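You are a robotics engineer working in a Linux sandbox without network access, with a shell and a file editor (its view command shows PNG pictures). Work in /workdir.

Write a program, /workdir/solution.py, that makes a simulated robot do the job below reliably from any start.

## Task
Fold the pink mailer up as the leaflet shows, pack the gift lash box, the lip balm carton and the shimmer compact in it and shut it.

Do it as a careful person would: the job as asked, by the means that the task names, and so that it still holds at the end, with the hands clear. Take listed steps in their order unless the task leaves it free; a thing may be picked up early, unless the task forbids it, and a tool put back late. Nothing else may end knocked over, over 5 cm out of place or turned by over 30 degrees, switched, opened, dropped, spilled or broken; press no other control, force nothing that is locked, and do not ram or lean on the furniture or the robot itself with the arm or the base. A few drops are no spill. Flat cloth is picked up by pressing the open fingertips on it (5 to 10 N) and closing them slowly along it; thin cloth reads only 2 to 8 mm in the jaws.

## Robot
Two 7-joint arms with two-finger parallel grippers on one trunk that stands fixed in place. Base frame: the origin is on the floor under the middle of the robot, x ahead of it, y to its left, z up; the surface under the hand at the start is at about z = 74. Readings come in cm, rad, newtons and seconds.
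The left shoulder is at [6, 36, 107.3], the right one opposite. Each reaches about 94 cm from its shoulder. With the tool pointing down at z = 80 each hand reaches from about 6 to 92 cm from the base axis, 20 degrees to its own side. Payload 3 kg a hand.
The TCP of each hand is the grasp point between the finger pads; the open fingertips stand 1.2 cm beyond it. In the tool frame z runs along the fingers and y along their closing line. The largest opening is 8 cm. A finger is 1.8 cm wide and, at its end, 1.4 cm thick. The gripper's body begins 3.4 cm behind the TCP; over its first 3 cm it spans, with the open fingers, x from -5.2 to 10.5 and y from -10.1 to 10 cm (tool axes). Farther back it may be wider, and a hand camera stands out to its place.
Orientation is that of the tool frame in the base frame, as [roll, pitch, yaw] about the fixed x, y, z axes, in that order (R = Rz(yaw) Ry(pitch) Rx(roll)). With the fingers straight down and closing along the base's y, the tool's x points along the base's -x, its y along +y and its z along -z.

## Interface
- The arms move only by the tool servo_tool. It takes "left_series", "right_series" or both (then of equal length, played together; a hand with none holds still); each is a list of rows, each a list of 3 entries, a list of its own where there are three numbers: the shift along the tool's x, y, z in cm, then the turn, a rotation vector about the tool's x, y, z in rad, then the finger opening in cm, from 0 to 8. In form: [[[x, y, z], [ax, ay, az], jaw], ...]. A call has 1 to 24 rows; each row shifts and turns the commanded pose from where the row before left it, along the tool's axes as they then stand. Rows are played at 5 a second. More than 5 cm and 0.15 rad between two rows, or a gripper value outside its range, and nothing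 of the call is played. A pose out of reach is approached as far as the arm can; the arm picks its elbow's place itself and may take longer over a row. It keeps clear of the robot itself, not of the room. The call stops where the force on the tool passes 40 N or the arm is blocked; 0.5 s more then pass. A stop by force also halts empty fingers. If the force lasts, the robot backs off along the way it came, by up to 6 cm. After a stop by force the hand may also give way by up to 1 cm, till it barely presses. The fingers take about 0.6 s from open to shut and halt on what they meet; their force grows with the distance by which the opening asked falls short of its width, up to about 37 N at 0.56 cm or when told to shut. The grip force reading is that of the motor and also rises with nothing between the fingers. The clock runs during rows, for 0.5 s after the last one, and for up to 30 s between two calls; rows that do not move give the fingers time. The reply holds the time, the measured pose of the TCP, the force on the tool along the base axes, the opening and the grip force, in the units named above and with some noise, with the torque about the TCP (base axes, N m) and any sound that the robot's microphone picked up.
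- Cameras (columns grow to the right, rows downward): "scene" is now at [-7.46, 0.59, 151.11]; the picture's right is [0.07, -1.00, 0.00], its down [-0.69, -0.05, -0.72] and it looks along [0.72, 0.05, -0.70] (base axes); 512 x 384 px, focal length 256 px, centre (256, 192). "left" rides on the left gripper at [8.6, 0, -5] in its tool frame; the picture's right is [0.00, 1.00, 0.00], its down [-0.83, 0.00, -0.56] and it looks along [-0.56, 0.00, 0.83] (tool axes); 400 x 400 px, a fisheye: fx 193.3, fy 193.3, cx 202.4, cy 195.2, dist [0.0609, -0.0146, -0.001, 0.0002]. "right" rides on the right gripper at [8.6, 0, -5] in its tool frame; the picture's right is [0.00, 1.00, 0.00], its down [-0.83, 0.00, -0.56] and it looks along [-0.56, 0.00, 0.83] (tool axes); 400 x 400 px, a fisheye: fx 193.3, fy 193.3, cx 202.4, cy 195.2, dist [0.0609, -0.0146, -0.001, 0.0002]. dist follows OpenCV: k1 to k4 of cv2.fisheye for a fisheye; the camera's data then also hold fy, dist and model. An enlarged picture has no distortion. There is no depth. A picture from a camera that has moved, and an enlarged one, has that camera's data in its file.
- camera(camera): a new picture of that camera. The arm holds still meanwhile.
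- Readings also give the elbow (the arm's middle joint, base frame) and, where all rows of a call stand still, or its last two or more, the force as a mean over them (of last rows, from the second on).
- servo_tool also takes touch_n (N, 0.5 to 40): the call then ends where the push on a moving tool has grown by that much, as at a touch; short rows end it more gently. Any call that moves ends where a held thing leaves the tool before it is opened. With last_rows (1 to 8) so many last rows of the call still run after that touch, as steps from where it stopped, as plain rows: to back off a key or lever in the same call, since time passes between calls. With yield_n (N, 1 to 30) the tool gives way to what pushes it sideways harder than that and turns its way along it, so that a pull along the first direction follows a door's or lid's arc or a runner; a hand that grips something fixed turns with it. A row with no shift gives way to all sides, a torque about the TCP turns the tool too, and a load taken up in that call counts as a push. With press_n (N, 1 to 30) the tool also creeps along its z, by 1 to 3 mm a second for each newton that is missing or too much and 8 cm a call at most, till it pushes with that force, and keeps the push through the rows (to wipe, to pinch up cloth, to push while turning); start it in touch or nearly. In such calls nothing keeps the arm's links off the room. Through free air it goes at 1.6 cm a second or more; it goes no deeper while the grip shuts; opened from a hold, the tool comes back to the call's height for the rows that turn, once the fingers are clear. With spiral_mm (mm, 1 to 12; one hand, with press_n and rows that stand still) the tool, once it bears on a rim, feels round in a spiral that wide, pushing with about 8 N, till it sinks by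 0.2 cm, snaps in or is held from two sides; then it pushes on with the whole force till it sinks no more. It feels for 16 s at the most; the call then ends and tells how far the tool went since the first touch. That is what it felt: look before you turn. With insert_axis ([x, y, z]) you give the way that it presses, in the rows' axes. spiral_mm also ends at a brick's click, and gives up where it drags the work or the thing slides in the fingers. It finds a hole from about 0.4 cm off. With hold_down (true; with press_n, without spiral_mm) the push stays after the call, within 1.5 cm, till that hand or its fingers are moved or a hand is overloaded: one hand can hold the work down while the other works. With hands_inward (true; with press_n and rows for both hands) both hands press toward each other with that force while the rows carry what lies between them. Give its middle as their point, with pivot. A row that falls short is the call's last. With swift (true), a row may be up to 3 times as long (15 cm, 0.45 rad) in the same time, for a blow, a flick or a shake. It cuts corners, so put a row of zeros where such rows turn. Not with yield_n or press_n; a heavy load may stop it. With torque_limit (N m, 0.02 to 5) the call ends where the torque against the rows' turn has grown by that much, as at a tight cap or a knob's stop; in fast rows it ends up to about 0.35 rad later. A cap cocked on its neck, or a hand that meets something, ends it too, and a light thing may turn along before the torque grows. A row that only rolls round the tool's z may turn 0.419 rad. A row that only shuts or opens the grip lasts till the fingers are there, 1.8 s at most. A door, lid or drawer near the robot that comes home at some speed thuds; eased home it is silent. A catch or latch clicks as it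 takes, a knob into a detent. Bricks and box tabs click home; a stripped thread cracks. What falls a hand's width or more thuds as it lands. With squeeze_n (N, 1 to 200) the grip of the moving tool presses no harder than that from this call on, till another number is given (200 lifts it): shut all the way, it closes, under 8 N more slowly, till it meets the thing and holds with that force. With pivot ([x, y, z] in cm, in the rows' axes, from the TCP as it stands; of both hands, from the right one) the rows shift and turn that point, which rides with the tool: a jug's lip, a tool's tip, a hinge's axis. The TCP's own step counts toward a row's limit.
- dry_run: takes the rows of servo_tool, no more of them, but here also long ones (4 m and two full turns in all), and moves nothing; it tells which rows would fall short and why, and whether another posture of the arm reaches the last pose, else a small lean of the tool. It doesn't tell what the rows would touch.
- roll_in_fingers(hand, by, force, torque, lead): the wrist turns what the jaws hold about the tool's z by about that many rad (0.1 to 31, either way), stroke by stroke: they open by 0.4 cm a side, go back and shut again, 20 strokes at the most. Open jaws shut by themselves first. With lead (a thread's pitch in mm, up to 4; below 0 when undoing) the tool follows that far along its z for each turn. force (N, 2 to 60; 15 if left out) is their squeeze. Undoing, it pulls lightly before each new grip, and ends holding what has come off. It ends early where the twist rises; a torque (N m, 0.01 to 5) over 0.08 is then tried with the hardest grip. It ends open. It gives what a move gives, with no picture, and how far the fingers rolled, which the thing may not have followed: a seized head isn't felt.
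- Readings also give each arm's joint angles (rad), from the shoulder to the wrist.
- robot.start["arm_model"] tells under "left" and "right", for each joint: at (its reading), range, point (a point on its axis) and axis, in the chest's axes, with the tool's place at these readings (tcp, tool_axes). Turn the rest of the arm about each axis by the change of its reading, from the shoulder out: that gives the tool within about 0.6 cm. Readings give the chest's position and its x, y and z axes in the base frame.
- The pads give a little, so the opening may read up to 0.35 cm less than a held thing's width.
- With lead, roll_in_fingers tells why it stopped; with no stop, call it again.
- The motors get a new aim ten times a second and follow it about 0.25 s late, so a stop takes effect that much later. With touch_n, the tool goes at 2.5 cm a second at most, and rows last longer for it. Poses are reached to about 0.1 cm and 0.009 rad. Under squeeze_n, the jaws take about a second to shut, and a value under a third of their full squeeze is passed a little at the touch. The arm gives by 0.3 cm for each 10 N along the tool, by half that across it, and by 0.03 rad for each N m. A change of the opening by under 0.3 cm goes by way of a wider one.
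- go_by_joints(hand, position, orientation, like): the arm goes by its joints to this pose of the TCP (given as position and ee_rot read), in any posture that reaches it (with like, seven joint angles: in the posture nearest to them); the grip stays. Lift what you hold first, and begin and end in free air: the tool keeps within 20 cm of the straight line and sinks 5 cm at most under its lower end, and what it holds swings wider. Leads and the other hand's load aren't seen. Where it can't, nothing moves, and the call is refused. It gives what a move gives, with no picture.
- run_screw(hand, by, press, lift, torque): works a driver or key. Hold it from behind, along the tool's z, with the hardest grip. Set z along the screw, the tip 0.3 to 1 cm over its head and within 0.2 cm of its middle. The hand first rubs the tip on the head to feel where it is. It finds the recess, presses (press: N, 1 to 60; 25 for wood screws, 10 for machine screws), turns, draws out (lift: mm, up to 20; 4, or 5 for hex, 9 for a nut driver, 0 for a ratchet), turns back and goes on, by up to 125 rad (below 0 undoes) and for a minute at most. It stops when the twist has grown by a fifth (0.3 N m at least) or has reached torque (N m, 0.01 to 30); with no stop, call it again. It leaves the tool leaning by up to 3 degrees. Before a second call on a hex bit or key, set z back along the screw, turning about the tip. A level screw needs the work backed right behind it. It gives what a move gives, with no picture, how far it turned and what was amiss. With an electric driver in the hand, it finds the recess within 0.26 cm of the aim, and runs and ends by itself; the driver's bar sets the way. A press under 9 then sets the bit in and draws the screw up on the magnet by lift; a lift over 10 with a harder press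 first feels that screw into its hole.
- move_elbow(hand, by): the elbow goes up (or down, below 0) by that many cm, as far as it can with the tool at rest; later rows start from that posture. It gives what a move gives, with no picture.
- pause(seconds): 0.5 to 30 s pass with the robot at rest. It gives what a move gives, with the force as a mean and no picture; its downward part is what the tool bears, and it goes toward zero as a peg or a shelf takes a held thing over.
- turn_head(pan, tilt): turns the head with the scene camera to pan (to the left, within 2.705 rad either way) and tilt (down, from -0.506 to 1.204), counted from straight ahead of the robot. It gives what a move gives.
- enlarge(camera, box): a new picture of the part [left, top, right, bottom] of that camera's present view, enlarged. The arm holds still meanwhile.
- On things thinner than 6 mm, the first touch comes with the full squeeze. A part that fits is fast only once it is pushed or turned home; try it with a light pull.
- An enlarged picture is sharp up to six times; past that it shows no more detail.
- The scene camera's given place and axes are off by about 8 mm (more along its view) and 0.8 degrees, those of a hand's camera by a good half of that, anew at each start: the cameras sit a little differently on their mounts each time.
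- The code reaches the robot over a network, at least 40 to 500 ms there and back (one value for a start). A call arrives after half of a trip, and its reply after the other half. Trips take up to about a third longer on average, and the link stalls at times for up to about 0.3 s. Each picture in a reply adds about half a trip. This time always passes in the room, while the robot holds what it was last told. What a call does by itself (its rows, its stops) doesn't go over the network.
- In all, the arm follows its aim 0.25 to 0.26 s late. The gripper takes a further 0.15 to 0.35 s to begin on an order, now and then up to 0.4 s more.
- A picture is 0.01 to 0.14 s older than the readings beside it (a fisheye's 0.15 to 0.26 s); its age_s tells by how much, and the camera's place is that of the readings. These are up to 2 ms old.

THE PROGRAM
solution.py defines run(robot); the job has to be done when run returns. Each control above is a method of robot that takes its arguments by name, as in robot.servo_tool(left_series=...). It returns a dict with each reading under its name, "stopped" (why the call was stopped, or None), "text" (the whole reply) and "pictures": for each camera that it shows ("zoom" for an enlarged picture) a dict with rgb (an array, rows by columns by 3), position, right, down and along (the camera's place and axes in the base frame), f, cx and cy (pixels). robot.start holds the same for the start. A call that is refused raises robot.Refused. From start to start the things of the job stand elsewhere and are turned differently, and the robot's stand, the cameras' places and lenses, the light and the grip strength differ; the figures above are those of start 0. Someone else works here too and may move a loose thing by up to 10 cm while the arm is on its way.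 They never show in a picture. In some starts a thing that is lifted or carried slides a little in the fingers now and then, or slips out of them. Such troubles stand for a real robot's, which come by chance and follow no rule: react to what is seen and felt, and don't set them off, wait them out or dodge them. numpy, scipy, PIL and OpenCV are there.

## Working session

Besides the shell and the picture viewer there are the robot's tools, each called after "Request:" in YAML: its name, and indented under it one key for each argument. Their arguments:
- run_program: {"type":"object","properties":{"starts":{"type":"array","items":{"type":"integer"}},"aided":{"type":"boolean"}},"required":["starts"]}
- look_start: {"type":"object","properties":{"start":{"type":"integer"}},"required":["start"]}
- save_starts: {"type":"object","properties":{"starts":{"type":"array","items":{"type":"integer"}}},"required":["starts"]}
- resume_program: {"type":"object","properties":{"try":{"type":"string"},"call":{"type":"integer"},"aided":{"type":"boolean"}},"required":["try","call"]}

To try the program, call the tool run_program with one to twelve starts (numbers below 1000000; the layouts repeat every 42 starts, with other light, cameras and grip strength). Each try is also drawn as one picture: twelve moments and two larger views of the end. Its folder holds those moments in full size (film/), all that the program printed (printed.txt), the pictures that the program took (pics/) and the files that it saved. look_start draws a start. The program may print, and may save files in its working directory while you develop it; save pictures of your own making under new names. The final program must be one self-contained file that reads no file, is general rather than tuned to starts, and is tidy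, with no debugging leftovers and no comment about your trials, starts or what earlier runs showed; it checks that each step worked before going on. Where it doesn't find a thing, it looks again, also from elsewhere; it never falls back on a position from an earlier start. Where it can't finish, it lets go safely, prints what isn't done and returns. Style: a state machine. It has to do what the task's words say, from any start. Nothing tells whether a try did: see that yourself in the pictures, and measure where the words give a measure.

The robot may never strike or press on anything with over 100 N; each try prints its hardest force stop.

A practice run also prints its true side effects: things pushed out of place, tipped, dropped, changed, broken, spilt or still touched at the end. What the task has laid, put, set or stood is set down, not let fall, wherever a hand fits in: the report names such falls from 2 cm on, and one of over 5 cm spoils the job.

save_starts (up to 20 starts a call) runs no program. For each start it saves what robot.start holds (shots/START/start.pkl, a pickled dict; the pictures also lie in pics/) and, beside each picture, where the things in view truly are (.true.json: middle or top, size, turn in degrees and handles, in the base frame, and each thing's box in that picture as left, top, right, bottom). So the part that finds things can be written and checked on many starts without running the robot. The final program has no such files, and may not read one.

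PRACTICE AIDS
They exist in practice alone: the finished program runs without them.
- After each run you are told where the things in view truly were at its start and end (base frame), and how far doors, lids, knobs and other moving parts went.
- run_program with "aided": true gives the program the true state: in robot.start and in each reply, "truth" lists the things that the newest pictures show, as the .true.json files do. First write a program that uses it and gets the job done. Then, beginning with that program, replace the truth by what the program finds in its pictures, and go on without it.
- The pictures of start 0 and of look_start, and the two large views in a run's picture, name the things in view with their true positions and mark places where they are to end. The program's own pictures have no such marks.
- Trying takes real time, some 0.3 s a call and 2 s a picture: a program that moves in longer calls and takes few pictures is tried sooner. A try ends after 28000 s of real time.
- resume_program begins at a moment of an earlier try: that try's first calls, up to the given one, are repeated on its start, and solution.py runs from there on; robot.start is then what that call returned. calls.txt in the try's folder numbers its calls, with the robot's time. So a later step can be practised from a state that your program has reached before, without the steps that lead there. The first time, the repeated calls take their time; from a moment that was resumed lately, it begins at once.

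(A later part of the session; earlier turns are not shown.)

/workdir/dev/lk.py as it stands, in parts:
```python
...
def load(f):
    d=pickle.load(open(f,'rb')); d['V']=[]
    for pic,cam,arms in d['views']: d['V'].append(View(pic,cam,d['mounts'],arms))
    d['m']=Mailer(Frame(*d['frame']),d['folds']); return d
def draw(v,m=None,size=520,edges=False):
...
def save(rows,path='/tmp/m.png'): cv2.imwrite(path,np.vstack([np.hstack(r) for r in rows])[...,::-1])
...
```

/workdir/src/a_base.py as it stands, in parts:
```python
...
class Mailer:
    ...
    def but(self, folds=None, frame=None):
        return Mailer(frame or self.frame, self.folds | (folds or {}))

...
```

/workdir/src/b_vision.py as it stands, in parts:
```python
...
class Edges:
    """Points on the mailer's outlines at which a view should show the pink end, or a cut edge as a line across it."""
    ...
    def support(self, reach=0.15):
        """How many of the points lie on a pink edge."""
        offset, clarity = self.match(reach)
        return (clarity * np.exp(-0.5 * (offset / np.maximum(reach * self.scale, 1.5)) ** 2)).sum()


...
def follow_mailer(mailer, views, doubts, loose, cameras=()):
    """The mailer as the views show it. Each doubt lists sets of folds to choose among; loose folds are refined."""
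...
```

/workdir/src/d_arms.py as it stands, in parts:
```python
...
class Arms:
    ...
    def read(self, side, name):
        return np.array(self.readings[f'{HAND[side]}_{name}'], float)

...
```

```bash
cd /workdir; grep -vE "^\s*$" runs/067_start100/printed.txt | awk '/fold_tuck/{p=1} p' | grep -vE "^\. " | cut -c1-220 | head -40; echo; for d in runs/06[3-7]_start*; do echo -n "$d: "; grep -cE "heard.*click" $d/printed.txt; done
```

```text
== fold_tuck [] #454 t835
L29 #459 t838 fold_tuck a0.74 1s (52.3,14.8,-90.0) err[-0.05 -0.   -0.01]  |tu~0
L30 #477 t876 fold_tuck a0.63 1s (52.4,14.8,-90.3) err[-0.11  0.05 -0.26] fr=87 ba=86 LID=3 |tu~11
Could not fold the tuck flap: the tuck flap is not folded.
== recover [] #477 t876
L31 #492 t907 recover a0.69 1s (52.4,14.8,-90.0) err[-0.06  0.02 -0.26]  |tu~12
== fold_tuck [] #492 t907
L32 #496 t910 fold_tuck a0.70 1s (52.4,14.8,-90.0) err[-0.06  0.03 -0.23]  |tu~12
! #506 fold_tuck:1674 r e[ 0.09 -0.45 -0.02] 0d F[-0. -5.  2.] w0.00/21 q[0.4 0.4 0.1 2.  1.8 0.9 0.6]
! #507 fold_tuck:1679 r e[ 0.28 -0.73  0.06] 0d F[ 0. -5.  2.] w3.00/0 q[0.4 0.4 0.1 2.  1.8 0.9 0.6]
L33 #512 t940 fold_tuck a0.62 1s (52.6,15.1,-89.3) err[-0.13  0.05 -0.16] fr=87 ba=86 LID=2 |tu~16
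Could not fold the tuck flap: the tuck flap is not folded.
== recover [] #512 t940
L34 #527 t975 recover a0.69 1s (52.6,15.1,-89.4) err[-0.07  0.   -0.01]  |tu~15
== fold_tuck [] #527 t975
L35 #531 t978 fold_tuck a0.69 1s (52.6,15.1,-89.4) err[-0.08  0.   -0.03]  |tu~15
L36 #547 t1009 fold_tuck a0.62 1s (52.8,15.3,-88.5) err[-0.11 -0.01 -0.37] fr=86 ba=86 LID=2 |tu~17
Could not fold the tuck flap: the tuck flap is not folded.
== recover [] #547 t1009
L37 #562 t1041 recover a0.73 1s (52.7,15.3,-88.6) err[-0.11  0.   -0.35]  |tu~50
== fold_tuck [] #562 t1041
L38 #566 t1044 fold_tuck a0.73 1s (52.7,15.3,-88.6) err[-0.08  0.   -0.25]  |tu~55
== fold_wing [1] #566 t1044
L39 #586 t1083 fold_wing a0.66 1s (52.9,15.5,-87.8) err[-0.07  0.01 -0.52] fr=87 ba=88 LID=2 |rw~93
== fold_wing [-1] #586 t1083
L40 #610 t1130 fold_wing a0.61 1s (53.1,15.4,-88.5) err[-0.08 -0.03 -0.15] fr=87 ba=90 LID=2 |lw~95
== shut [] #610 t1130
L41 #617 t1139 shut a0.61 1s (53.0,15.4,-88.5) err[-0.07  0.01  0.1 ]  |
Could not shut the lid: INJECTED ('shut', '*path, step=1', 1, 0.2).
== recover [] #623 t1156
L42 #636 t1186 recover a0.71 3s (52.0,14.6,-82.8) err[-0.11 -0.01  0.02]  |LID~5 tu~40
== shut [] #636 t1186
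L43 #639 t1186 shut a0.64 1s (52.0,14.6,-82.8) err[-0.09 -0.   -0.03]  |
L44 #658 t1244 shut a0.81 3s (52.1,14.7,-83.3) err[-0.11 -0.04  0.22]  |LID~93 tu~90
The mailer is packed and shut.

runs/063_start11: 0
runs/063_start13: 0
runs/064_start44: 2
runs/064_start45: 2
runs/064_start60: 2
runs/064_start62: 2
runs/064_start63: 2
runs/064_start66: 2
runs/064_start67: 2
runs/064_start69: 2
runs/064_start70: 2
runs/064_start71: 2
runs/065_start43: 0
runs/065_start86: 2
runs/065_start87: 0
runs/066_start128: 2
runs/066_start129: 1
runs/066_start47: 2
runs/066_start53: 2
runs/066_start58: 0
runs/066_start85: 2
runs/067_start100: 2
runs/067_start109: 1
runs/067_start127: 2
runs/067_start171: 1
runs/067_start89: 2
```

```bash
cd /workdir; cat > /tmp/a.py <<'EOF'
exec(open('dev/lk.py').read())
rows=[]
for n in (30,31):
    d=load(f'runs/067_start100/look{n}.pkl')
    m=follow_mailer(d['m'],d['V'],d['doubts'],d['loose'])
    print(n,d['true_folds'],m.folds['tuck'],list(d['things']))
    for a in range(0,71,5):
        E=[Edges(m.but({'tuck':a}),v,['tuck']) for v in d['V']]
        print(a,[(round(e.support(.35)),len(e.flat)) for e in E], round(sum(e.support(.35)-.3*len(e.flat) for e in E),1))
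    rows.append([draw(v,m,600) for v in d['V']])
save(rows)
EOF
python3 /tmp/a.py
```

```text
30 {'left front ear': 89.5, 'front': 87.1, 'left inner': 88.6, 'left ridge': 90.7, 'left outer': 89.5, 'left back ear': 89.5, 'back': 85.9, 'right front ear': 89.5, 'left wing': 1.0, 'lid': 3.3, 'right inner': 92.6} 10.817003181220974 ['pink mailer', 'gift lash box', 'pink mailer inside', 'lip balm carton', 'shimmer compact', 'pink mailer left front ear', 'pink mailer front wall', 'pink mailer left inner wall', 'pink mailer left wall top', 'pink mailer left outer wall', 'pink mailer left back ear', 'pink mailer back wall', 'pink mailer right front ear', 'pink mailer left lid wing', 'pink mailer lid', 'pink mailer right inner wall']
0 [(5, 27), (0, 0), (0, 0)] -2.7
5 [(9, 26), (0, 0), (0, 0)] 1.5
10 [(9, 26), (0, 0), (0, 0)] 1.0
15 [(5, 26), (0, 0), (0, 0)] -2.6
20 [(2, 26), (0, 0), (0, 0)] -5.8
25 [(4, 26), (0, 0), (0, 0)] -4.2
30 [(3, 44), (0, 0), (0, 0)] -10.6
35 [(1, 44), (0, 0), (0, 0)] -12.2
40 [(1, 44), (0, 0), (0, 0)] -12.1
45 [(0, 0), (0, 0), (0, 0)] 0.0
50 [(0, 0), (0, 0), (0, 0)] 0.0
55 [(0, 17), (0, 0), (0, 0)] -4.8
60 [(0, 18), (0, 0), (0, 0)] -5.4
65 [(0, 18), (0, 0), (0, 0)] -5.4
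70 [(0, 18), (0, 0), (0, 0)] -5.4
31 {'right wing': 0.1, 'left wing': 1.0, 'right ridge': 86.7, 'left ridge': 90.7, 'right front ear': 89.5, 'right outer': 89.5, 'left front ear': 89.5, 'left outer': 89.5, 'right inner': 92.6, 'left inner': 88.6, 'right back ear': 89.5} 11.633931751260706 ['pink mailer', 'gift lash box', 'pink mailer inside', 'lip balm carton', 'shimmer compact', 'pink mailer right lid wing', 'pink mailer left lid wing', 'pink mailer right wall top', 'pink mailer left wall top', 'pink mailer right front ear', 'pink mailer right outer wall', 'pink mailer left front ear', 'pink mailer left outer wall', 'pink mailer right inner wall', 'pink mailer left inner wall', 'pink mailer right back ear']
0 [(9, 46), (0, 0), (0, 0)] -4.8
5 [(14, 46), (0, 0), (0, 0)] 0.3
10 [(16, 46), (0, 0), (0, 0)] 2.1
15 [(15, 46), (0, 0), (0, 0)] 1.7
20 [(15, 46), (0, 0), (0, 0)] 1.0
25 [(14, 46), (0, 0), (0, 0)] -0.1
30 [(9, 75), (0, 0), (0, 0)] -13.1
35 [(5, 75), (0, 0), (0, 0)] -17.4
40 [(4, 75), (0, 0), (0, 0)] -19.0
45 [(0, 0), (0, 0), (0, 0)] 0.0
50 [(0, 0), (0, 0), (0, 0)] 0.0
55 [(0, 28), (0, 0), (0, 0)] -8.1
60 [(4, 33), (0, 0), (0, 0)] -5.9
65 [(2, 31), (0, 0), (0, 0)] -7.1
70 [(1, 30), (0, 0), (0, 0)] -7.7
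```

View /tmp/m.png

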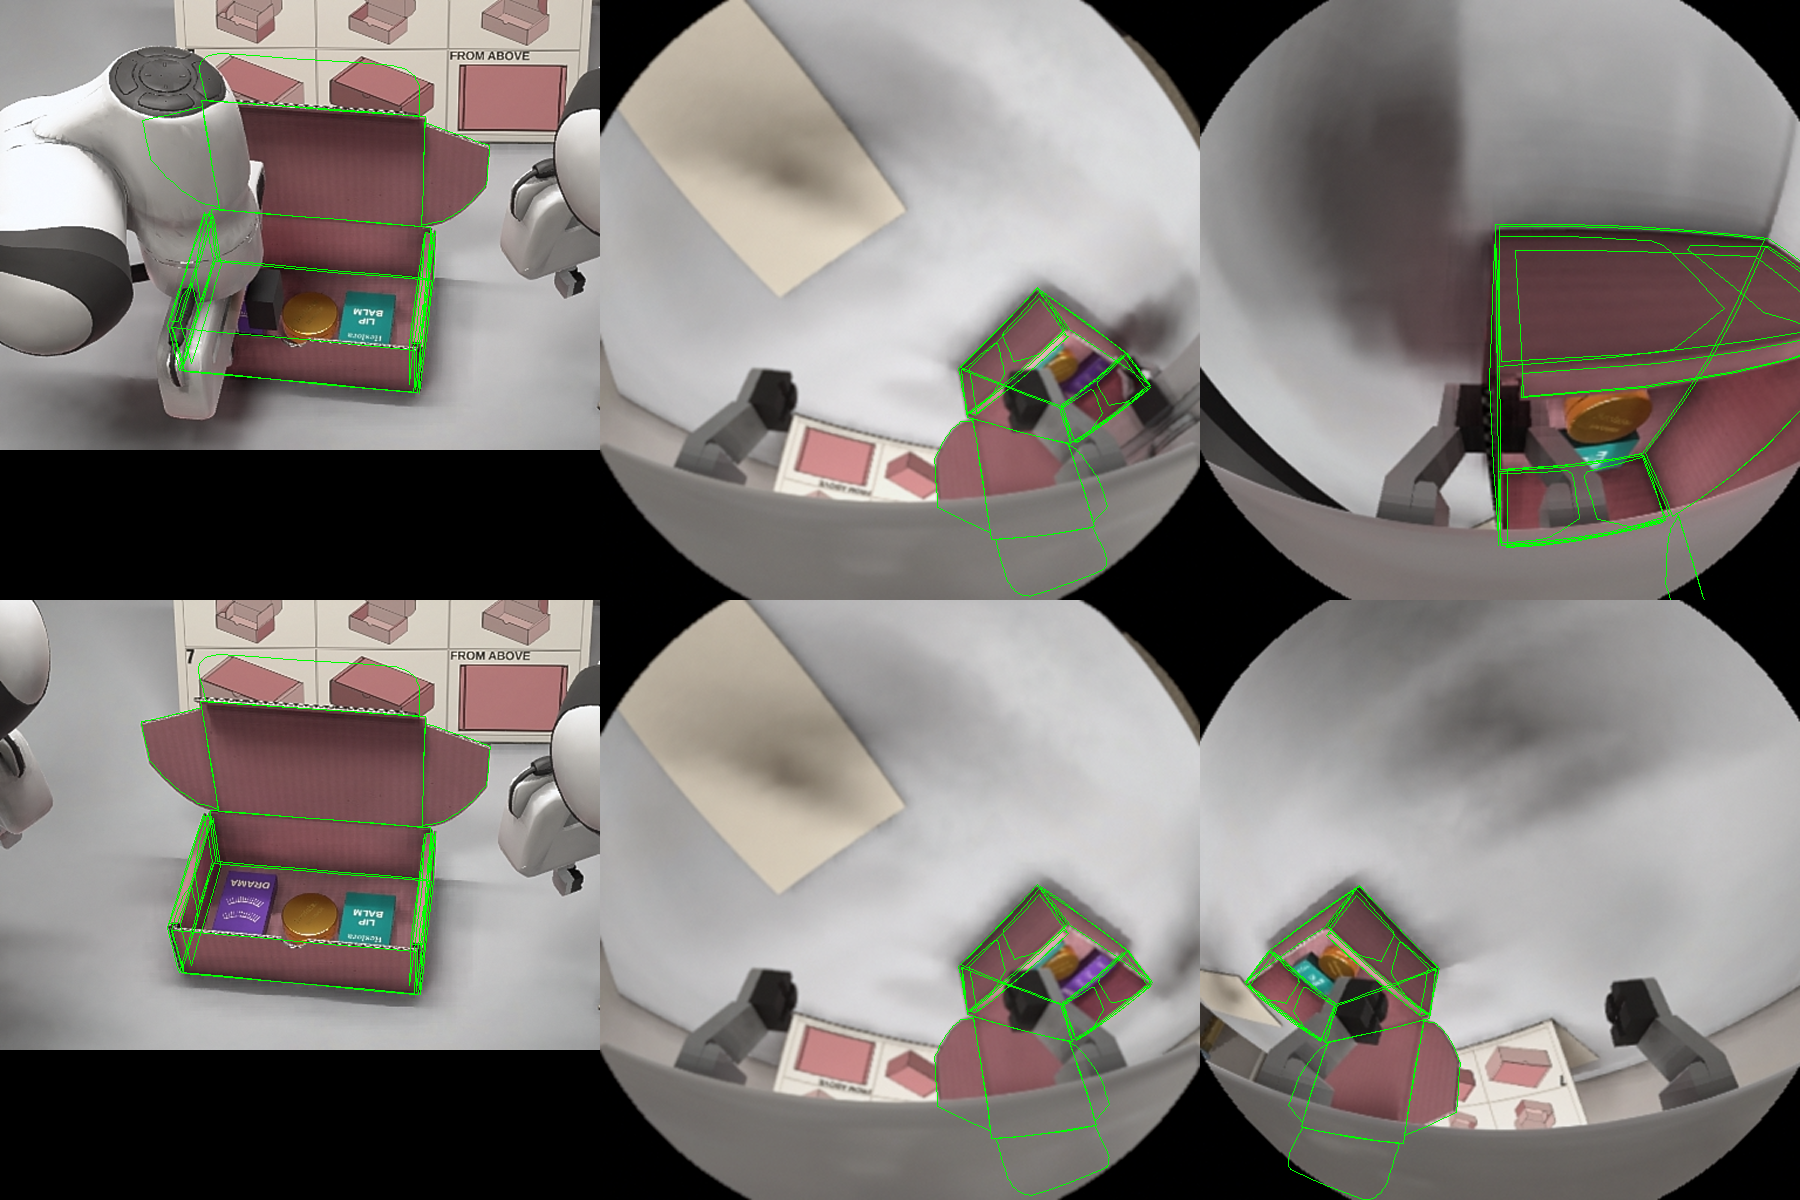

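```bash
cd /workdir; sed -n 60,206p src/a_base.py; ls runs/*/look*.pkl | wc -l; nproc; cat dev/ed.py; ls dev
```

```text
def turn(axis, angle):
    """Rotation matrix about a unit axis."""
    x, y, z = axis
    cross = np.array([[0, -z, y], [z, 0, -x], [-y, x, 0]], float)
    return np.eye(3) + sin(angle) * cross + (1 - cos(angle)) * cross @ cross


def turn_by(rotation_vector):
    return turn(unit(rotation_vector), np.linalg.norm(rotation_vector))


def bearing(side, point):
    """Direction in which a point lies from a shoulder."""
    offset = point[:2] - SHOULDER[side][:2]
    return np.degrees(np.arctan2(offset[1], offset[0]))


class Frame:
    """An upright frame on the table."""

    def __init__(self, x, y, yaw):
        self.x, self.y, self.yaw = float(x), float(y), float(yaw)
        self.origin = vec(x, y, TABLE)
        self.axes = turn(UP, yaw)

    def point(self, x, y, z):
        return self.origin + self.axes @ vec(x, y, z)

    def along(self, x, y, z):
        return self.axes @ vec(x, y, z)

    def to_base(self, points):
        return points @ self.axes.T + self.origin

    def to_local(self, points):
        return (points - self.origin) @ self.axes

    def moved(self, x, y, yaw=0):
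        return Frame(*self.point(x, y, 0)[:2], self.yaw + yaw)

    def toward(self, other, part):
        return Frame(*(self.origin + (other.origin - self.origin) * part)[:2],
                     self.yaw + wrap(other.yaw - self.yaw) * part)

    def gap(self, other, radius=12):
        """How far points within the radius lie apart between the two frames."""
        return np.linalg.norm(other.origin - self.origin) + radius * abs(np.radians(wrap(other.yaw - self.yaw)))


# ---------------------------------------------------------------- the mailer's shape

class Panel:
    """A convex piece of card, given by its outline in the flat blank and by the crease it hangs on."""

    def __init__(self, parent, pivot, axis, outline):
        self.parent, self.pivot, self.axis = parent, vec(*pivot, CARD / 2), vec(*axis, 0)
        self.outline = np.array(outline, float)
        ends = np.roll(self.outline, -1, axis=0)
        self.normals = unit((ends - self.outline)[:, ::-1] * (1, -1))
        self.normals *= np.sign(((self.outline - self.outline.mean(0)) * self.normals).sum(1))[:, None]
        self.limits = (self.outline * self.normals).sum(1)
        rim, outward = [], []
        for start, end, normal in zip(self.outline, ends, self.normals):
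            count = max(1, round(np.linalg.norm(end - start) / 0.6))
            rim += [start + (end - start) * (k + 0.5) / count for k in range(count)]
            outward += [normal] * count
        self.rim = np.c_[rim, np.full(len(rim), CARD / 2)]
        self.outward = np.c_[outward, np.zeros(len(rim))]
        self.cut = None

    def covers(self, points, margin=0.0):
        return (points[:, :2] @ self.normals.T <= self.limits + margin).all(1)


def rectangle(x0, x1, y0, y1):
    return [(x0, y0), (x1, y0), (x1, y1), (x0, y1)]


def make_panels():
    tuck = [(8.75, 25.16), (8.75, 28.8), (8.42, 29.8), (7.72, 30.52), (6.7, 30.85)]
    ear = [(10, 6.7), (10, 12.5), (13.6, 12.25), (16, 10.9), (16, 7.05), (15.6, 6.7)]
    wing = [(9.22, 12.9), (11, 13.55), (12.3, 14.75), (13.5, 16.3), (14.6, 18.3), (14.6, 22.62), (9.22, 24.53)]
    panels = {
        'floor': Panel(None, (0, 0), (1, 0), rectangle(-10.33, 10.33, -6.4, 6.4)),
        'front': Panel('floor', (0, -6.4), (-1, 0), rectangle(-10, 10, -12.7, -6.4)),
        'back': Panel('floor', (0, 6.4), (1, 0), rectangle(-10, 10, 6.4, 12.7)),
        'lid': Panel('back', (0, 12.7), (1, 0), rectangle(-9.22, 9.22, 12.7, 25.16)),
        'tuck': Panel('lid', (0, 25.16), (1, 0), tuck + [(-x, y) for x, y in tuck[::-1]]),
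    }
    for side, hand in HAND.items():
        for name, parent, hinge, outline in (
                ('front ear', 'front', 10, [(x, -y) for x, y in ear]),
                ('back ear', 'back', 10, ear),
                ('outer', 'floor', 10.33, rectangle(10.33, 16.63, -6.55, 6.55)),
                ('ridge', f'{hand} outer', 16.63, rectangle(16.63, 17.31, -6.2, 6.2)),
                ('inner', f'{hand} ridge', 17.31, [(17.31, -6.13), (23.44, -5.83), (23.44, 5.83), (17.31, 6.13)]),
                ('wing', 'lid', 9.22, wing)):
            panels[f'{hand} {name}'] = Panel(parent, (side * hinge, 0), (0, -side),
                                             [(side * x, y) for x, y in outline])
    for name, panel in panels.items():
        x, y = abs(panel.rim[:, 0]), panel.rim[:, 1]
        notch, tabs = np.hypot(x, y + 12.7) < 1.5, (x > 23.3) & (abs(abs(y) - 3.3) < 1.4)
        plain = ~notch & ~tabs & ((abs(y) > 7.1) | ('ear' not in name))
        panel.rim, panel.outward = panel.rim[plain], panel.outward[plain]
        beyond = panel.rim + 0.08 * panel.outward
        panel.cut = ~np.any([other.covers(beyond) for other in panels.values() if other is not panel], axis=0)
    return panels


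PANELS = make_panels()


class Mailer:
    """Where the mailer stands and how far each crease is folded."""

    def __init__(self, frame, folds=None):
        self.frame, self.folds = frame, dict.fromkeys(PANELS, 0.0) | (folds or {})

    def but(self, folds=None, frame=None):
        return Mailer(frame or self.frame, self.folds | (folds or {}))

    def placements(self):
        """For each panel, the rotation and shift from the flat blank to the base frame."""
        placed = {None: (self.frame.axes, self.frame.origin)}
        for name, panel in PANELS.items():
            rotation, shift = placed[panel.parent]
            if self.folds[name]:
                fold = turn(panel.axis, self.folds[name])
                rotation, shift = rotation @ fold, rotation @ (panel.pivot - fold @ panel.pivot) + shift
            placed[name] = rotation, shift
        del placed[None]
        return placed

    def standing(self):
        """In its own frame, those of its corners that a hand over the table would strike."""
        corners = self.frame.to_local(np.vstack(self.outlines()))
        return corners[corners[:, 2] > 4] * (1, 1, 0)

    def outlines(self):
        return [np.c_[PANELS[name].outline, np.zeros(len(PANELS[name].outline))] @ rotation.T + shift
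                for name, (rotation, shift) in self.placements().items()]


def family(name):
    """A panel and all that hang on it."""
    return [name] + [member for child, panel in PANELS.items() if panel.parent == name for member in family(child)]

1423
2
def sub(path, a, b):
    s=open(path).read(); assert s.count(a)==1,(path,a,s.count(a)); open(path,'w').write(s.replace(a,b))
A,B,C,R,P,F,G,H,D='src/a_base.py','src/b_vision.py','src/c_table.py','src/d_arms.py','src/e_poses.py','src/f_plan.py','src/g_job.py','src/h_run.py','dev/debug.py'
debug.py
e1.py
e10.py
e11.py
e12.py
e13.py
e14.py
e15.py
e16.py
e17.py
e18.py
e19.py
e2.py
e3.py
e4.py
e5.py
e6.py
e7.py
e8.py
e9.py
ed.py
ev.py
geo.py
inject.py
k1.py
k2.py
kin.py
lay.py
lib.py
lidsim.py
lk.py
mock.py
pl.py
post.py
steps.py
tab.py
v1.py
v2.py
v3.py
```

```bash
cd /workdir; grep -vE "^\s*$" runs/067_start109/printed.txt | awk '/fold_side \[-1\]/{p=1} p' | cut -c1-220 | head -50; grep -l "near the other" runs/0[56]*/printed.txt
```

```text
== fold_side [-1] #227 t506
. #229 withdraw:1196 r e[-0.01 -0.15  0.  ] 0d F[ 1.  0. -0.] w8.01/0
. #230 take_front:1211 r e[-0.2  -0.12  0.06] 0d F[0. 0. 1.] w4.01/0
. #231 take_front:1212 r e[-0.12 -0.12 -0.16] 0d F[-1. -0.  1.] w4.01/0
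. #232 take_front:1213 r e[-0.13 -0.13 -0.16] 0d F[ 0. -0.  0.] w0.27/33
. #233 let_go:1235 l e[ 0.05 -0.02 -0.05] 0d F[-0.  1. -0.] w2.97/0
. #234 let_go:1237 l e[ 0.09 -0.2   0.05] 0d F[ 1. -0.  1.] w2.97/0
. #235 withdraw:1196 l e[-0.12 -0.17 -0.01] 0d F[-0.  0.  1.] w7.97/0
. #237 step_aside:1200 l e[-0.15 -0.08 -0.02] 0d F[0. 0. 0.] w7.97/0
. #238 carry:1248 r e[-0.1  -0.14  0.03] 1d F[-1. -0.  2.] w0.27/33
. #239 withdraw:1196 l e[-0.04 -0.02  0.14] 0d F[ 0. -0.  0.] w7.97/0
L14 #242 t536 present a0.79 0s (51.9,15.0,-90.0) err[0.06 0.21 0.11] fr=86 ba=85 LID=3 |
L15 #245 t536 look_at_ears a0.78 2s (51.9,15.0,-90.0) err[0.06 0.23 0.16] fr=86 ba=85 lfe=90 LID=3 |lbe~84
. #246 raise_flap:1518 l e[ 0.11 -0.05  0.06] 0d F[0. 1. 1.] w0.00/25
. #246 raise_flap:1518 r e[-0.13  0.13  0.01] 0d F[ 0. -1. -0.] w0.26/33
. #247 raise_flap:1520 l e[ 0.07 -0.02  0.  ] 0d F[ 0. -0.  0.] w0.00/25
. #248 raise_flap:1521 r e[-0.    0.07  0.01] 0d F[-1. -0.  2.] w0.28/33
. #249 press_front:1241 r e[0.02 0.04 0.49] 0d F[-2. -4. 12.] w0.28/33
. #250 bear:763 r e[0.12 0.18 0.66] 0d F[-1.  1. 12.] w0.28/34
. #251 bear:763 r e[0.17 0.19 0.82] 1d F[ 1.  4. 16.] w0.28/33
. #253 raise_flap:1526 l e[-0.15 -0.08  0.02] 0d F[ 1. -0. -0.] w0.00/25
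  #255 STOP stopped in row 24 (left hand): the held thing left the tool; the commanded pose is now the measured one
  #256 STOP stopped in row 1 (left hand): the arm was blocked (arm near the other arm); the commanded pose is now the meas
! #256 play:744 r e[ 0.16 -0.06  0.77] 1d F[-0. -1.  0.] w0.29/33 q[ 0.8  0.6  0.1  2.  -0.2  0.5 -0.6]
! #256 roll_in:1535 l e[ 0.07 -0.    0.27] 3d F[1. 1. 1.] w3.42/3 q[ 0.2  0.4  0.1  2.5  0.3  0.3 -0. ]
Could not roll in the left side: stopped in row 1 (left hand): the arm was blocked (arm near the other arm); the commanded pose is now the measured one.
== recover [] #256 t575
. #257 free_hands:1278 l e[ 0.03 -0.13  0.06] 0d F[ 0. -1.  1.] w4.48/1
. #258 free_hands:1279 l e[-0.18 -0.04 -0.12] 0d F[ 0. -0. -1.] w4.47/0
! #260 step_aside:1200 l e[-0.01  0.36 -0.51] 0d F[0. 0. 0.] w7.96/0 q[-0.2 -0.6 -0.3  2.7 -0.2  1.  -0.3]
. #261 free_hands:1278 r e[0.07 0.06 0.02] 0d F[ 0. -0. -0.] w2.98/0
. #262 free_hands:1279 r e[0.15 0.05 0.02] 0d F[ 0.  0. -2.] w2.98/0
. #264 step_aside:1200 r e[0.11 0.26 0.14] 0d F[-1.  0.  1.] w7.97/0
. #267 withdraw:1196 r e[-0.2  -0.25 -0.08] 0d F[ 0.  0. -0.] w7.97/0
! #270 withdraw:1196 l e[ 0.33 -0.17  0.34] 0d F[ 1. -0.  0.] w7.96/0 q[ 0.1 -0.1 -0.2  2.7 -0.   0.6 -0.6]
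L16 #273 t609 recover a0.81 2s (52.1,14.9,-90.0) err[0.05 0.1  0.18] li=20(27) lr=54(45) lo=51 |fr~87
== fold_side [-1] #273 t609
. #275 withdraw:1196 r e[-0.04 -0.02  0.  ] 0d F[-0. -0.  1.] w7.97/0
. #276 take_front:1211 r e[-0.06 -0.06  0.03] 0d F[-0.  0.  1.] w3.93/0
. #277 take_front:1212 r e[ 0.1  -0.07 -0.06] 0d F[-1. -1.  1.] w3.93/0
. #278 take_front:1213 r e[ 0.1  -0.07 -0.04] 0d F[ 0. -0.  2.] w0.26/33
. #279 press_front:1241 r e[ 0.11 -0.06  0.6 ] 0d F[-2. -4. 13.] w0.26/33
. #280 bear:763 r e[0.18 0.07 0.73] 0d F[ 1. -0. 14.] w0.26/33
! #282 roll_in:1535 l e[-0.36 -0.19  0.43] 0d F[-1.  2.  4.] w3.47/3 q[0.2 0.4 0.1 2.5 0.2 0.3 0.1]
. #283 latch:1542 l e[-0.32 -0.45  0.5 ] 1d F[ 0. -3.  8.] w1.64/29
. #284 latch:1562 l e[-0.16 -0.28  0.88] 1d F[ 0.  1. 14.] w1.21/4
Could not roll in the left side: INJECTED ('latch', 'at(z, 1.1) for z in (2.5', 2, 1.0).
== recover [] #284 t644
! #286 free_hands:1278 l e[-0.36 -0.25  0.31] 1d F[0. 1. 1.] w2.98/0 q[ 0.3  0.4 -0.   2.5  0.1  0.2  0.2]
. #287 free_hands:1279 l e[-0.08 -0.14 -0.17] 0d F[-1. -0. -0.] w2.98/0
runs/067_start109/printed.txt
```

```bash
cd /workdir; grep -vE "^\s*$" runs/067_start127/printed.txt | awk '/== shut/{p=1} p' | cut -c1-200 | grep -vE "free_hands|step_aside|withdraw" | head -60; cat src/f_plan.py
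```

```text
== shut [] #424 t832
. #425 stand_front:1226 r e[-0.09  0.1  -0.01] 0d F[ 1.  0. -1.] w0.28/25
. #426 let_go:1235 r e[-0.08  0.09  0.  ] 0d F[-0.  0.  0.] w2.95/0
. #427 let_go:1237 r e[-0.17  0.14 -0.  ] 0d F[ 1.  0. -0.] w2.95/0
L27 #431 t840 shut a0.67 1s (51.1,14.7,-90.0) err[0.02 0.03 0.01]  |
. #432 shut:1729 r e[-0.09  0.12  0.  ] 0d F[ 1.  1. -0.] w6.99/0
. #433 rest_on:769 r e[-0.13  0.22 -0.07] 0d F[ 0. -1.  1.] w6.99/0
. #434 rest_on:770 r e[-0.08  0.19  0.36] 0d F[-3.  0. 11.] w7.00/2
. #435 bear:763 r e[0.05 0.28 0.64] 1d F[-2. -1. 18.] w7.00/0
. #437 shut:1732 l e[-0.14 -0.19  0.19] 0d F[0. 0. 0.] w4.00/0
. #438 shut:1733 l e[-0.24 -0.06  0.13] 0d F[-1.  0.  4.] w4.00/0
Could not shut the lid: INJECTED ('shut', '*path, step=1', 1, 0.45).
== recover [] #438 t861
L28 #451 t891 recover a0.78 2s (50.6,14.5,-90.5) err[-0.01  0.09 -0.16]  |LID~16 tu~70
== shut [] #451 t891
L29 #454 t891 shut a0.78 1s (50.6,14.5,-90.5) err[-0.01  0.09 -0.13]  |
. #455 shut:1729 r e[ 0.   -0.14  0.03] 0d F[ 0.  0. -0.] w6.99/0
. #456 rest_on:769 r e[-0.15 -0.07 -0.01] 0d F[-1. -0.  0.] w6.99/0
. #457 rest_on:770 r e[ 0.03 -0.09  0.35] 0d F[-1. -0.  9.] w6.98/0
. #458 bear:763 r e[ 0.13 -0.03  0.68] 1d F[-1. -1. 19.] w6.98/0
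. #459 shut:1732 l e[-0.12 -0.04  0.13] 0d F[-0.  1.  0.] w4.01/0
  #460 STOP stopped in row 13 (left hand): the force on the tool passed its limit at 44 N (the readings are from after the
   text: left joints allow a turn about the tool's z of: [2.793, -2.793] stops so far: 1, the hardest at 44 N stopped in row 13 (left hand): the force on the tool passed its limit at 44 N (the reading
! #460 shut:1733 l e[ 5.67 -0.15  8.94] 15d F[0. 1. 4.] w3.99/0 q[ 0.4  0.1  0.1  2.5 -0.3  0.4 -0.8]
Could not shut the lid: stopped in row 13 (left hand): the force on the tool passed its limit at 44 N (the readings are from after the stop); the commanded pose is now the measured one.
== recover [] #460 t913
L30 #474 t944 recover a0.75 3s (50.7,14.5,-90.6) err[-0.01 -0.   -0.1 ]  |LID~15 tu~72
== shut [] #474 t944
L31 #477 t944 shut a0.75 1s (50.7,14.5,-90.6) err[-0.   -0.01 -0.06]  |
. #478 shut:1729 r e[0.09 0.05 0.07] 0d F[ 0. -0. -0.] w6.99/0
. #479 rest_on:769 r e[-0.06  0.07 -0.17] 0d F[-1. -0.  0.] w6.99/0
. #480 rest_on:770 r e[0.08 0.08 0.37] 1d F[-0. -1.  9.] w6.98/0
. #481 bear:763 r e[0.16 0.17 0.7 ] 1d F[ 0.  0. 18.] w6.98/0
! #483 shut:1732 l e[-0.31  0.01  0.43] 0d F[-0. -1.  0.] w4.02/0 q[ 0.4  0.1  0.1  2.2 -0.   0.8 -1.1]
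  #484 STOP stopped in row 14 (left hand): the force on the tool passed its limit at 42 N (the readings are from after the
   text: left joints allow a turn about the tool's z of: [2.793, -2.967] stops so far: 2, the hardest at 44 N stopped in row 14 (left hand): the force on the tool passed its limit at 42 N (the reading
! #484 shut:1733 l e[ 6.73 -0.13  9.39] 12d F[-0. -0.  3.] w4.00/0 q[ 0.4  0.1  0.1  2.4 -0.2  0.5 -0.9]
Could not shut the lid: stopped in row 14 (left hand): the force on the tool passed its limit at 42 N (the readings are from after the stop); the commanded pose is now the measured one.
== recover [] #484 t968
L32 #499 t1000 recover a0.77 3s (50.8,14.5,-90.3) err[ 0.   -0.03 -0.29]  |LID~15 tu~72
== shut [] #499 t1000
L33 #502 t1000 shut a0.76 0s (50.8,14.5,-90.3) err[ 0.01 -0.02 -0.27]  |
. #503 shut:1729 r e[0.02 0.05 0.01] 0d F[ 0. -0. -0.] w7.00/0
. #504 rest_on:769 r e[-0.04 -0.02 -0.01] 0d F[-0. -0.  0.] w7.00/0
. #505 rest_on:770 r e[-0.    0.12  0.39] 0d F[-0.  0. 10.] w7.00/0
. #506 bear:763 r e[0.07 0.18 0.7 ] 1d F[-1.  0. 19.] w7.00/0
. #508 shut:1732 l e[0.19 0.14 0.27] 0d F[ 0. -0. -1.] w4.01/0
  #509 STOP stopped in row 15 (left hand): the force on the tool passed its limit at 41 N (the readings are from after the
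. #509 shut:1733 l e[ 6.47 -0.29  9.23] 14d F[-2.  1.  7.] w4.01/0
Could not shut the lid: stopped in row 15 (left hand): the force on the tool passed its limit at 41 N (the readings are from after the stop); the commanded pose is now the measured one.
Not done: shut the lid.

# ---------------------------------------------------------------- finding room on the table

STRETCH = 75.5
HAND_ROOM = 13.5
SHOULDER_ROOM = 20.5


def crowding(corners, frame, gifts):
    """By how much these corners of the frame are too close to the gifts for a hand to pick them up."""
    gaps = [np.linalg.norm(corners - frame.to_local(gift.origin), axis=1).min() for gift in gifts]
    return HAND_ROOM - min(gaps + [HAND_ROOM])


class Footprint:
    """The room that the mailer and the hands at work on it take up, wherever on the table it is put."""

    CELL, HALF = 0.5, 80

    def __init__(self, frame, outlines, poses, table):
        self.obstacles, self.gaps = table.obstacles(), {}
        self.wrists = frame.to_local(np.array([(pose.wrist(), pose.backed(27).position) for _, pose in poses]))
        self.shoulders = np.array([(SHOULDER[side], SHOULDER[-side]) for side, _ in poses])
        balls = np.vstack([pose.balls() for _, pose in poses])
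        for height in self.obstacles:
            taken, top = np.zeros([round(2 * self.HALF / self.CELL)] * 2, np.uint8), TABLE + height + 0.5
            for outline in outlines:
                if outline[:, 2].min() < top:
                    cv2.fillConvexPoly(taken, self.cells(frame.to_local(outline)), 1)
            for ball in balls[balls[:, 2] - balls[:, 3] < top]:
                radius = np.sqrt(ball[3] ** 2 - max(ball[2] - top, 0) ** 2)
                cv2.circle(taken, self.cells(frame.to_local(ball[:3])).tolist(), round(radius / self.CELL), 1, -1)
            outside, inside = (cv2.distanceTransform(area, cv2.DIST_L2, 3) for area in (1 - taken, taken))
            self.gaps[height] = self.CELL * (outside - inside) + (0.9 if height < TALL else 0)

    def cells(self, points):
        return np.int32(np.clip(points[..., :2] + self.HALF, 0, 2 * self.HALF - 1) / self.CELL + 0.5)

    def clearance(self, frame):
        cells = {height: self.cells(frame.to_local(points)) for height, points in self.obstacles.items()}
        return min(self.gaps[height][at[:, 1], at[:, 0]].min(initial=50) for height, at in cells.items())

    def strain(self, frame):
        """Zero where the work has room, is within reach and keeps each wrist off the other arm's shoulder."""
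        own, other = np.linalg.norm(frame.to_base(self.wrists) - self.shoulders, axis=2).T
        return sum(max(excess, 0) ** 2 for excess in (
            2.5 - self.clearance(frame), own.max() - STRETCH, SHOULDER_ROOM - other.min()))


def choose_place(mailer, poses, wish, table, gifts=()):
    """Where the mailer should stand, square to the robot and near the wished place, for work with these poses."""
    footprint, corners = Footprint(mailer.frame, mailer.outlines(), poses, table), mailer.standing()

    def cost(frame):
        return (2 * (footprint.strain(frame) + crowding(corners, frame, gifts) ** 2)
                + 5 * max(table.edge + 9 - frame.x, 0) ** 2
                + 0.1 * (frame.x - wish[0]) ** 2 + 0.02 * (frame.y - wish[1]) ** 2 + 0.06 * wrap(frame.yaw + 90) ** 2)

    best = min((Frame(x, y, yaw) for x in range(40, 62) for y in range(8, 44) for yaw in (-98, -90, -82)), key=cost)
    return mailer.frame if cost(mailer.frame) < cost(best) + 1.2 else best


def plan_route(mailer, side, grasp, goal, table):
    """Frames through which one hand drags the mailer to its goal, round whatever stands on the table."""
    start = mailer.frame
    footprint = Footprint(start, mailer.outlines(), [(side, grasp)], table)

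    def route(via, spacing):
        return [first.toward(second, part) for first, second in ((start, via), (via, goal))
                for part in np.linspace(0, 1, int(first.gap(second, 20) / spacing) + 2)[1:]]

    def cost(via):
        frames = route(via, 4.0)
        return 0.05 * (start.gap(via) + via.gap(goal)) + np.max(
            [footprint.strain(frame) + max(table.edge + 7.5 - frame.x, 0) ** 2 for frame in frames]) + sum(
            max(1 - footprint.clearance(frame), 0) for frame in frames)

    middle = start.toward(goal, 0.5)
    vias = [Frame(middle.x + x, middle.y + y, start.toward(goal, part).yaw)
            for x in range(-12, 13, 4) for y in range(-12, 13, 4) for part in (0, 0.5, 1)]
    return route(min(vias, key=cost), 2.0)


def choose_x(frame, work, wish, table):
    """Where along the front wall, with no finger in its notch, there is most room for the poses work(x)."""
    return min((-6, -4.4, 0, 4.4, 6),
               key=lambda x: Footprint(frame, [], work(x), table).strain(frame) + 0.02 * (x - wish) ** 2)


def push_for_fingers(gift, table):
    """How far a gift has to be pushed along its length for the fingers to fit between it and its neighbours."""
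    frame = table.gifts[gift]

    def room(pose):
        tips = [pose.tip(x, way * (pose.jaw / 2 + y)) for x in (-0.9, 0.9) for y in (0, 1.6) for way in (-1, 1)]
        return min([other.distance(place, np.array(tips)) for other, place in table.gifts.items() if other is not gift]
                   + [1])

    def cost(push):
        return abs(push) - 10 * (room(grasp.shifted(frame.along(0, push, 0))) + room(behind_gift(gift, frame, push)))

    grasp = round_gift(gift, frame, 0)
    return 0 if room(grasp) > 0.2 else min(np.arange(-7.25, 7.3, 0.5), key=cost)


def front_wall_work(frame, side, x):
    return [(side, at_edge(frame, x, 1, 7, 0)), (side, at_edge(frame, x, -1, 6, 0.6, 6, -5, 16)),
            (side, at_edge(frame, x, -1, 0, 4.85)), (-side, on_floor(frame, -side, -0.4 * x))]


def pinch_work(frame, side, x, angle):
    return [(side, round_front(frame, side, x, angle).backed(distance)) for distance in (0, 5)]


def back_wall_work(frame):
    return [(-1, under_wing(frame, 18, 1.2, 45)), (-1, under_wing(frame, 13, 1.2, 45)), (-1, behind_wing(frame, 32)),
            (-1, behind_wing(frame, 150)), (1, amid_floor(frame)), (1, on_right_flap(frame)),
            (1, on_back(frame, 158)), *pinch_work(frame, 1, 3, 58)]


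def ear_work(frame, side):
    return [(-side, round_front(frame, -side, -6 * side, HELD))] + [(side, pose) for pose in (
        [on_front_ear(frame, side, angle) for angle in (-14, 30, 72, 158)]
        + [behind_back_ear(frame, side, 80, angle) for angle in (-60, -30, 0, 38, 72)]
        + [behind_back_ear(frame, side, 90, -60).shifted(frame.along(6 * side, 0, 3))]
        + [on_back_ear(frame, side, 90, 149)])]


def side_work(frame, side):
    return [(-side, round_front(frame, -side, -6 * side, HELD)), (side, under_flap(frame, side, 26.5, 1.6)),
            (side, under_flap(frame, side, 21.8, 1.6)), (side, round_ridge(frame, side, 1, 2))] + [
        (side, on_flap(frame, side, angle, 8)) for angle in (14, 25, 40)]


def lid_work(frame):
    return [(1, over_slot(frame, -5, 2.2)), (1, round_front(frame, 1, 5, HELD)), (1, on_ridge(frame, -0.5)),
            (1, round_wing(frame, 1, 0, 19, 3, 4)), (-1, on_tuck(frame, -4, 30, 0, 0))]
```

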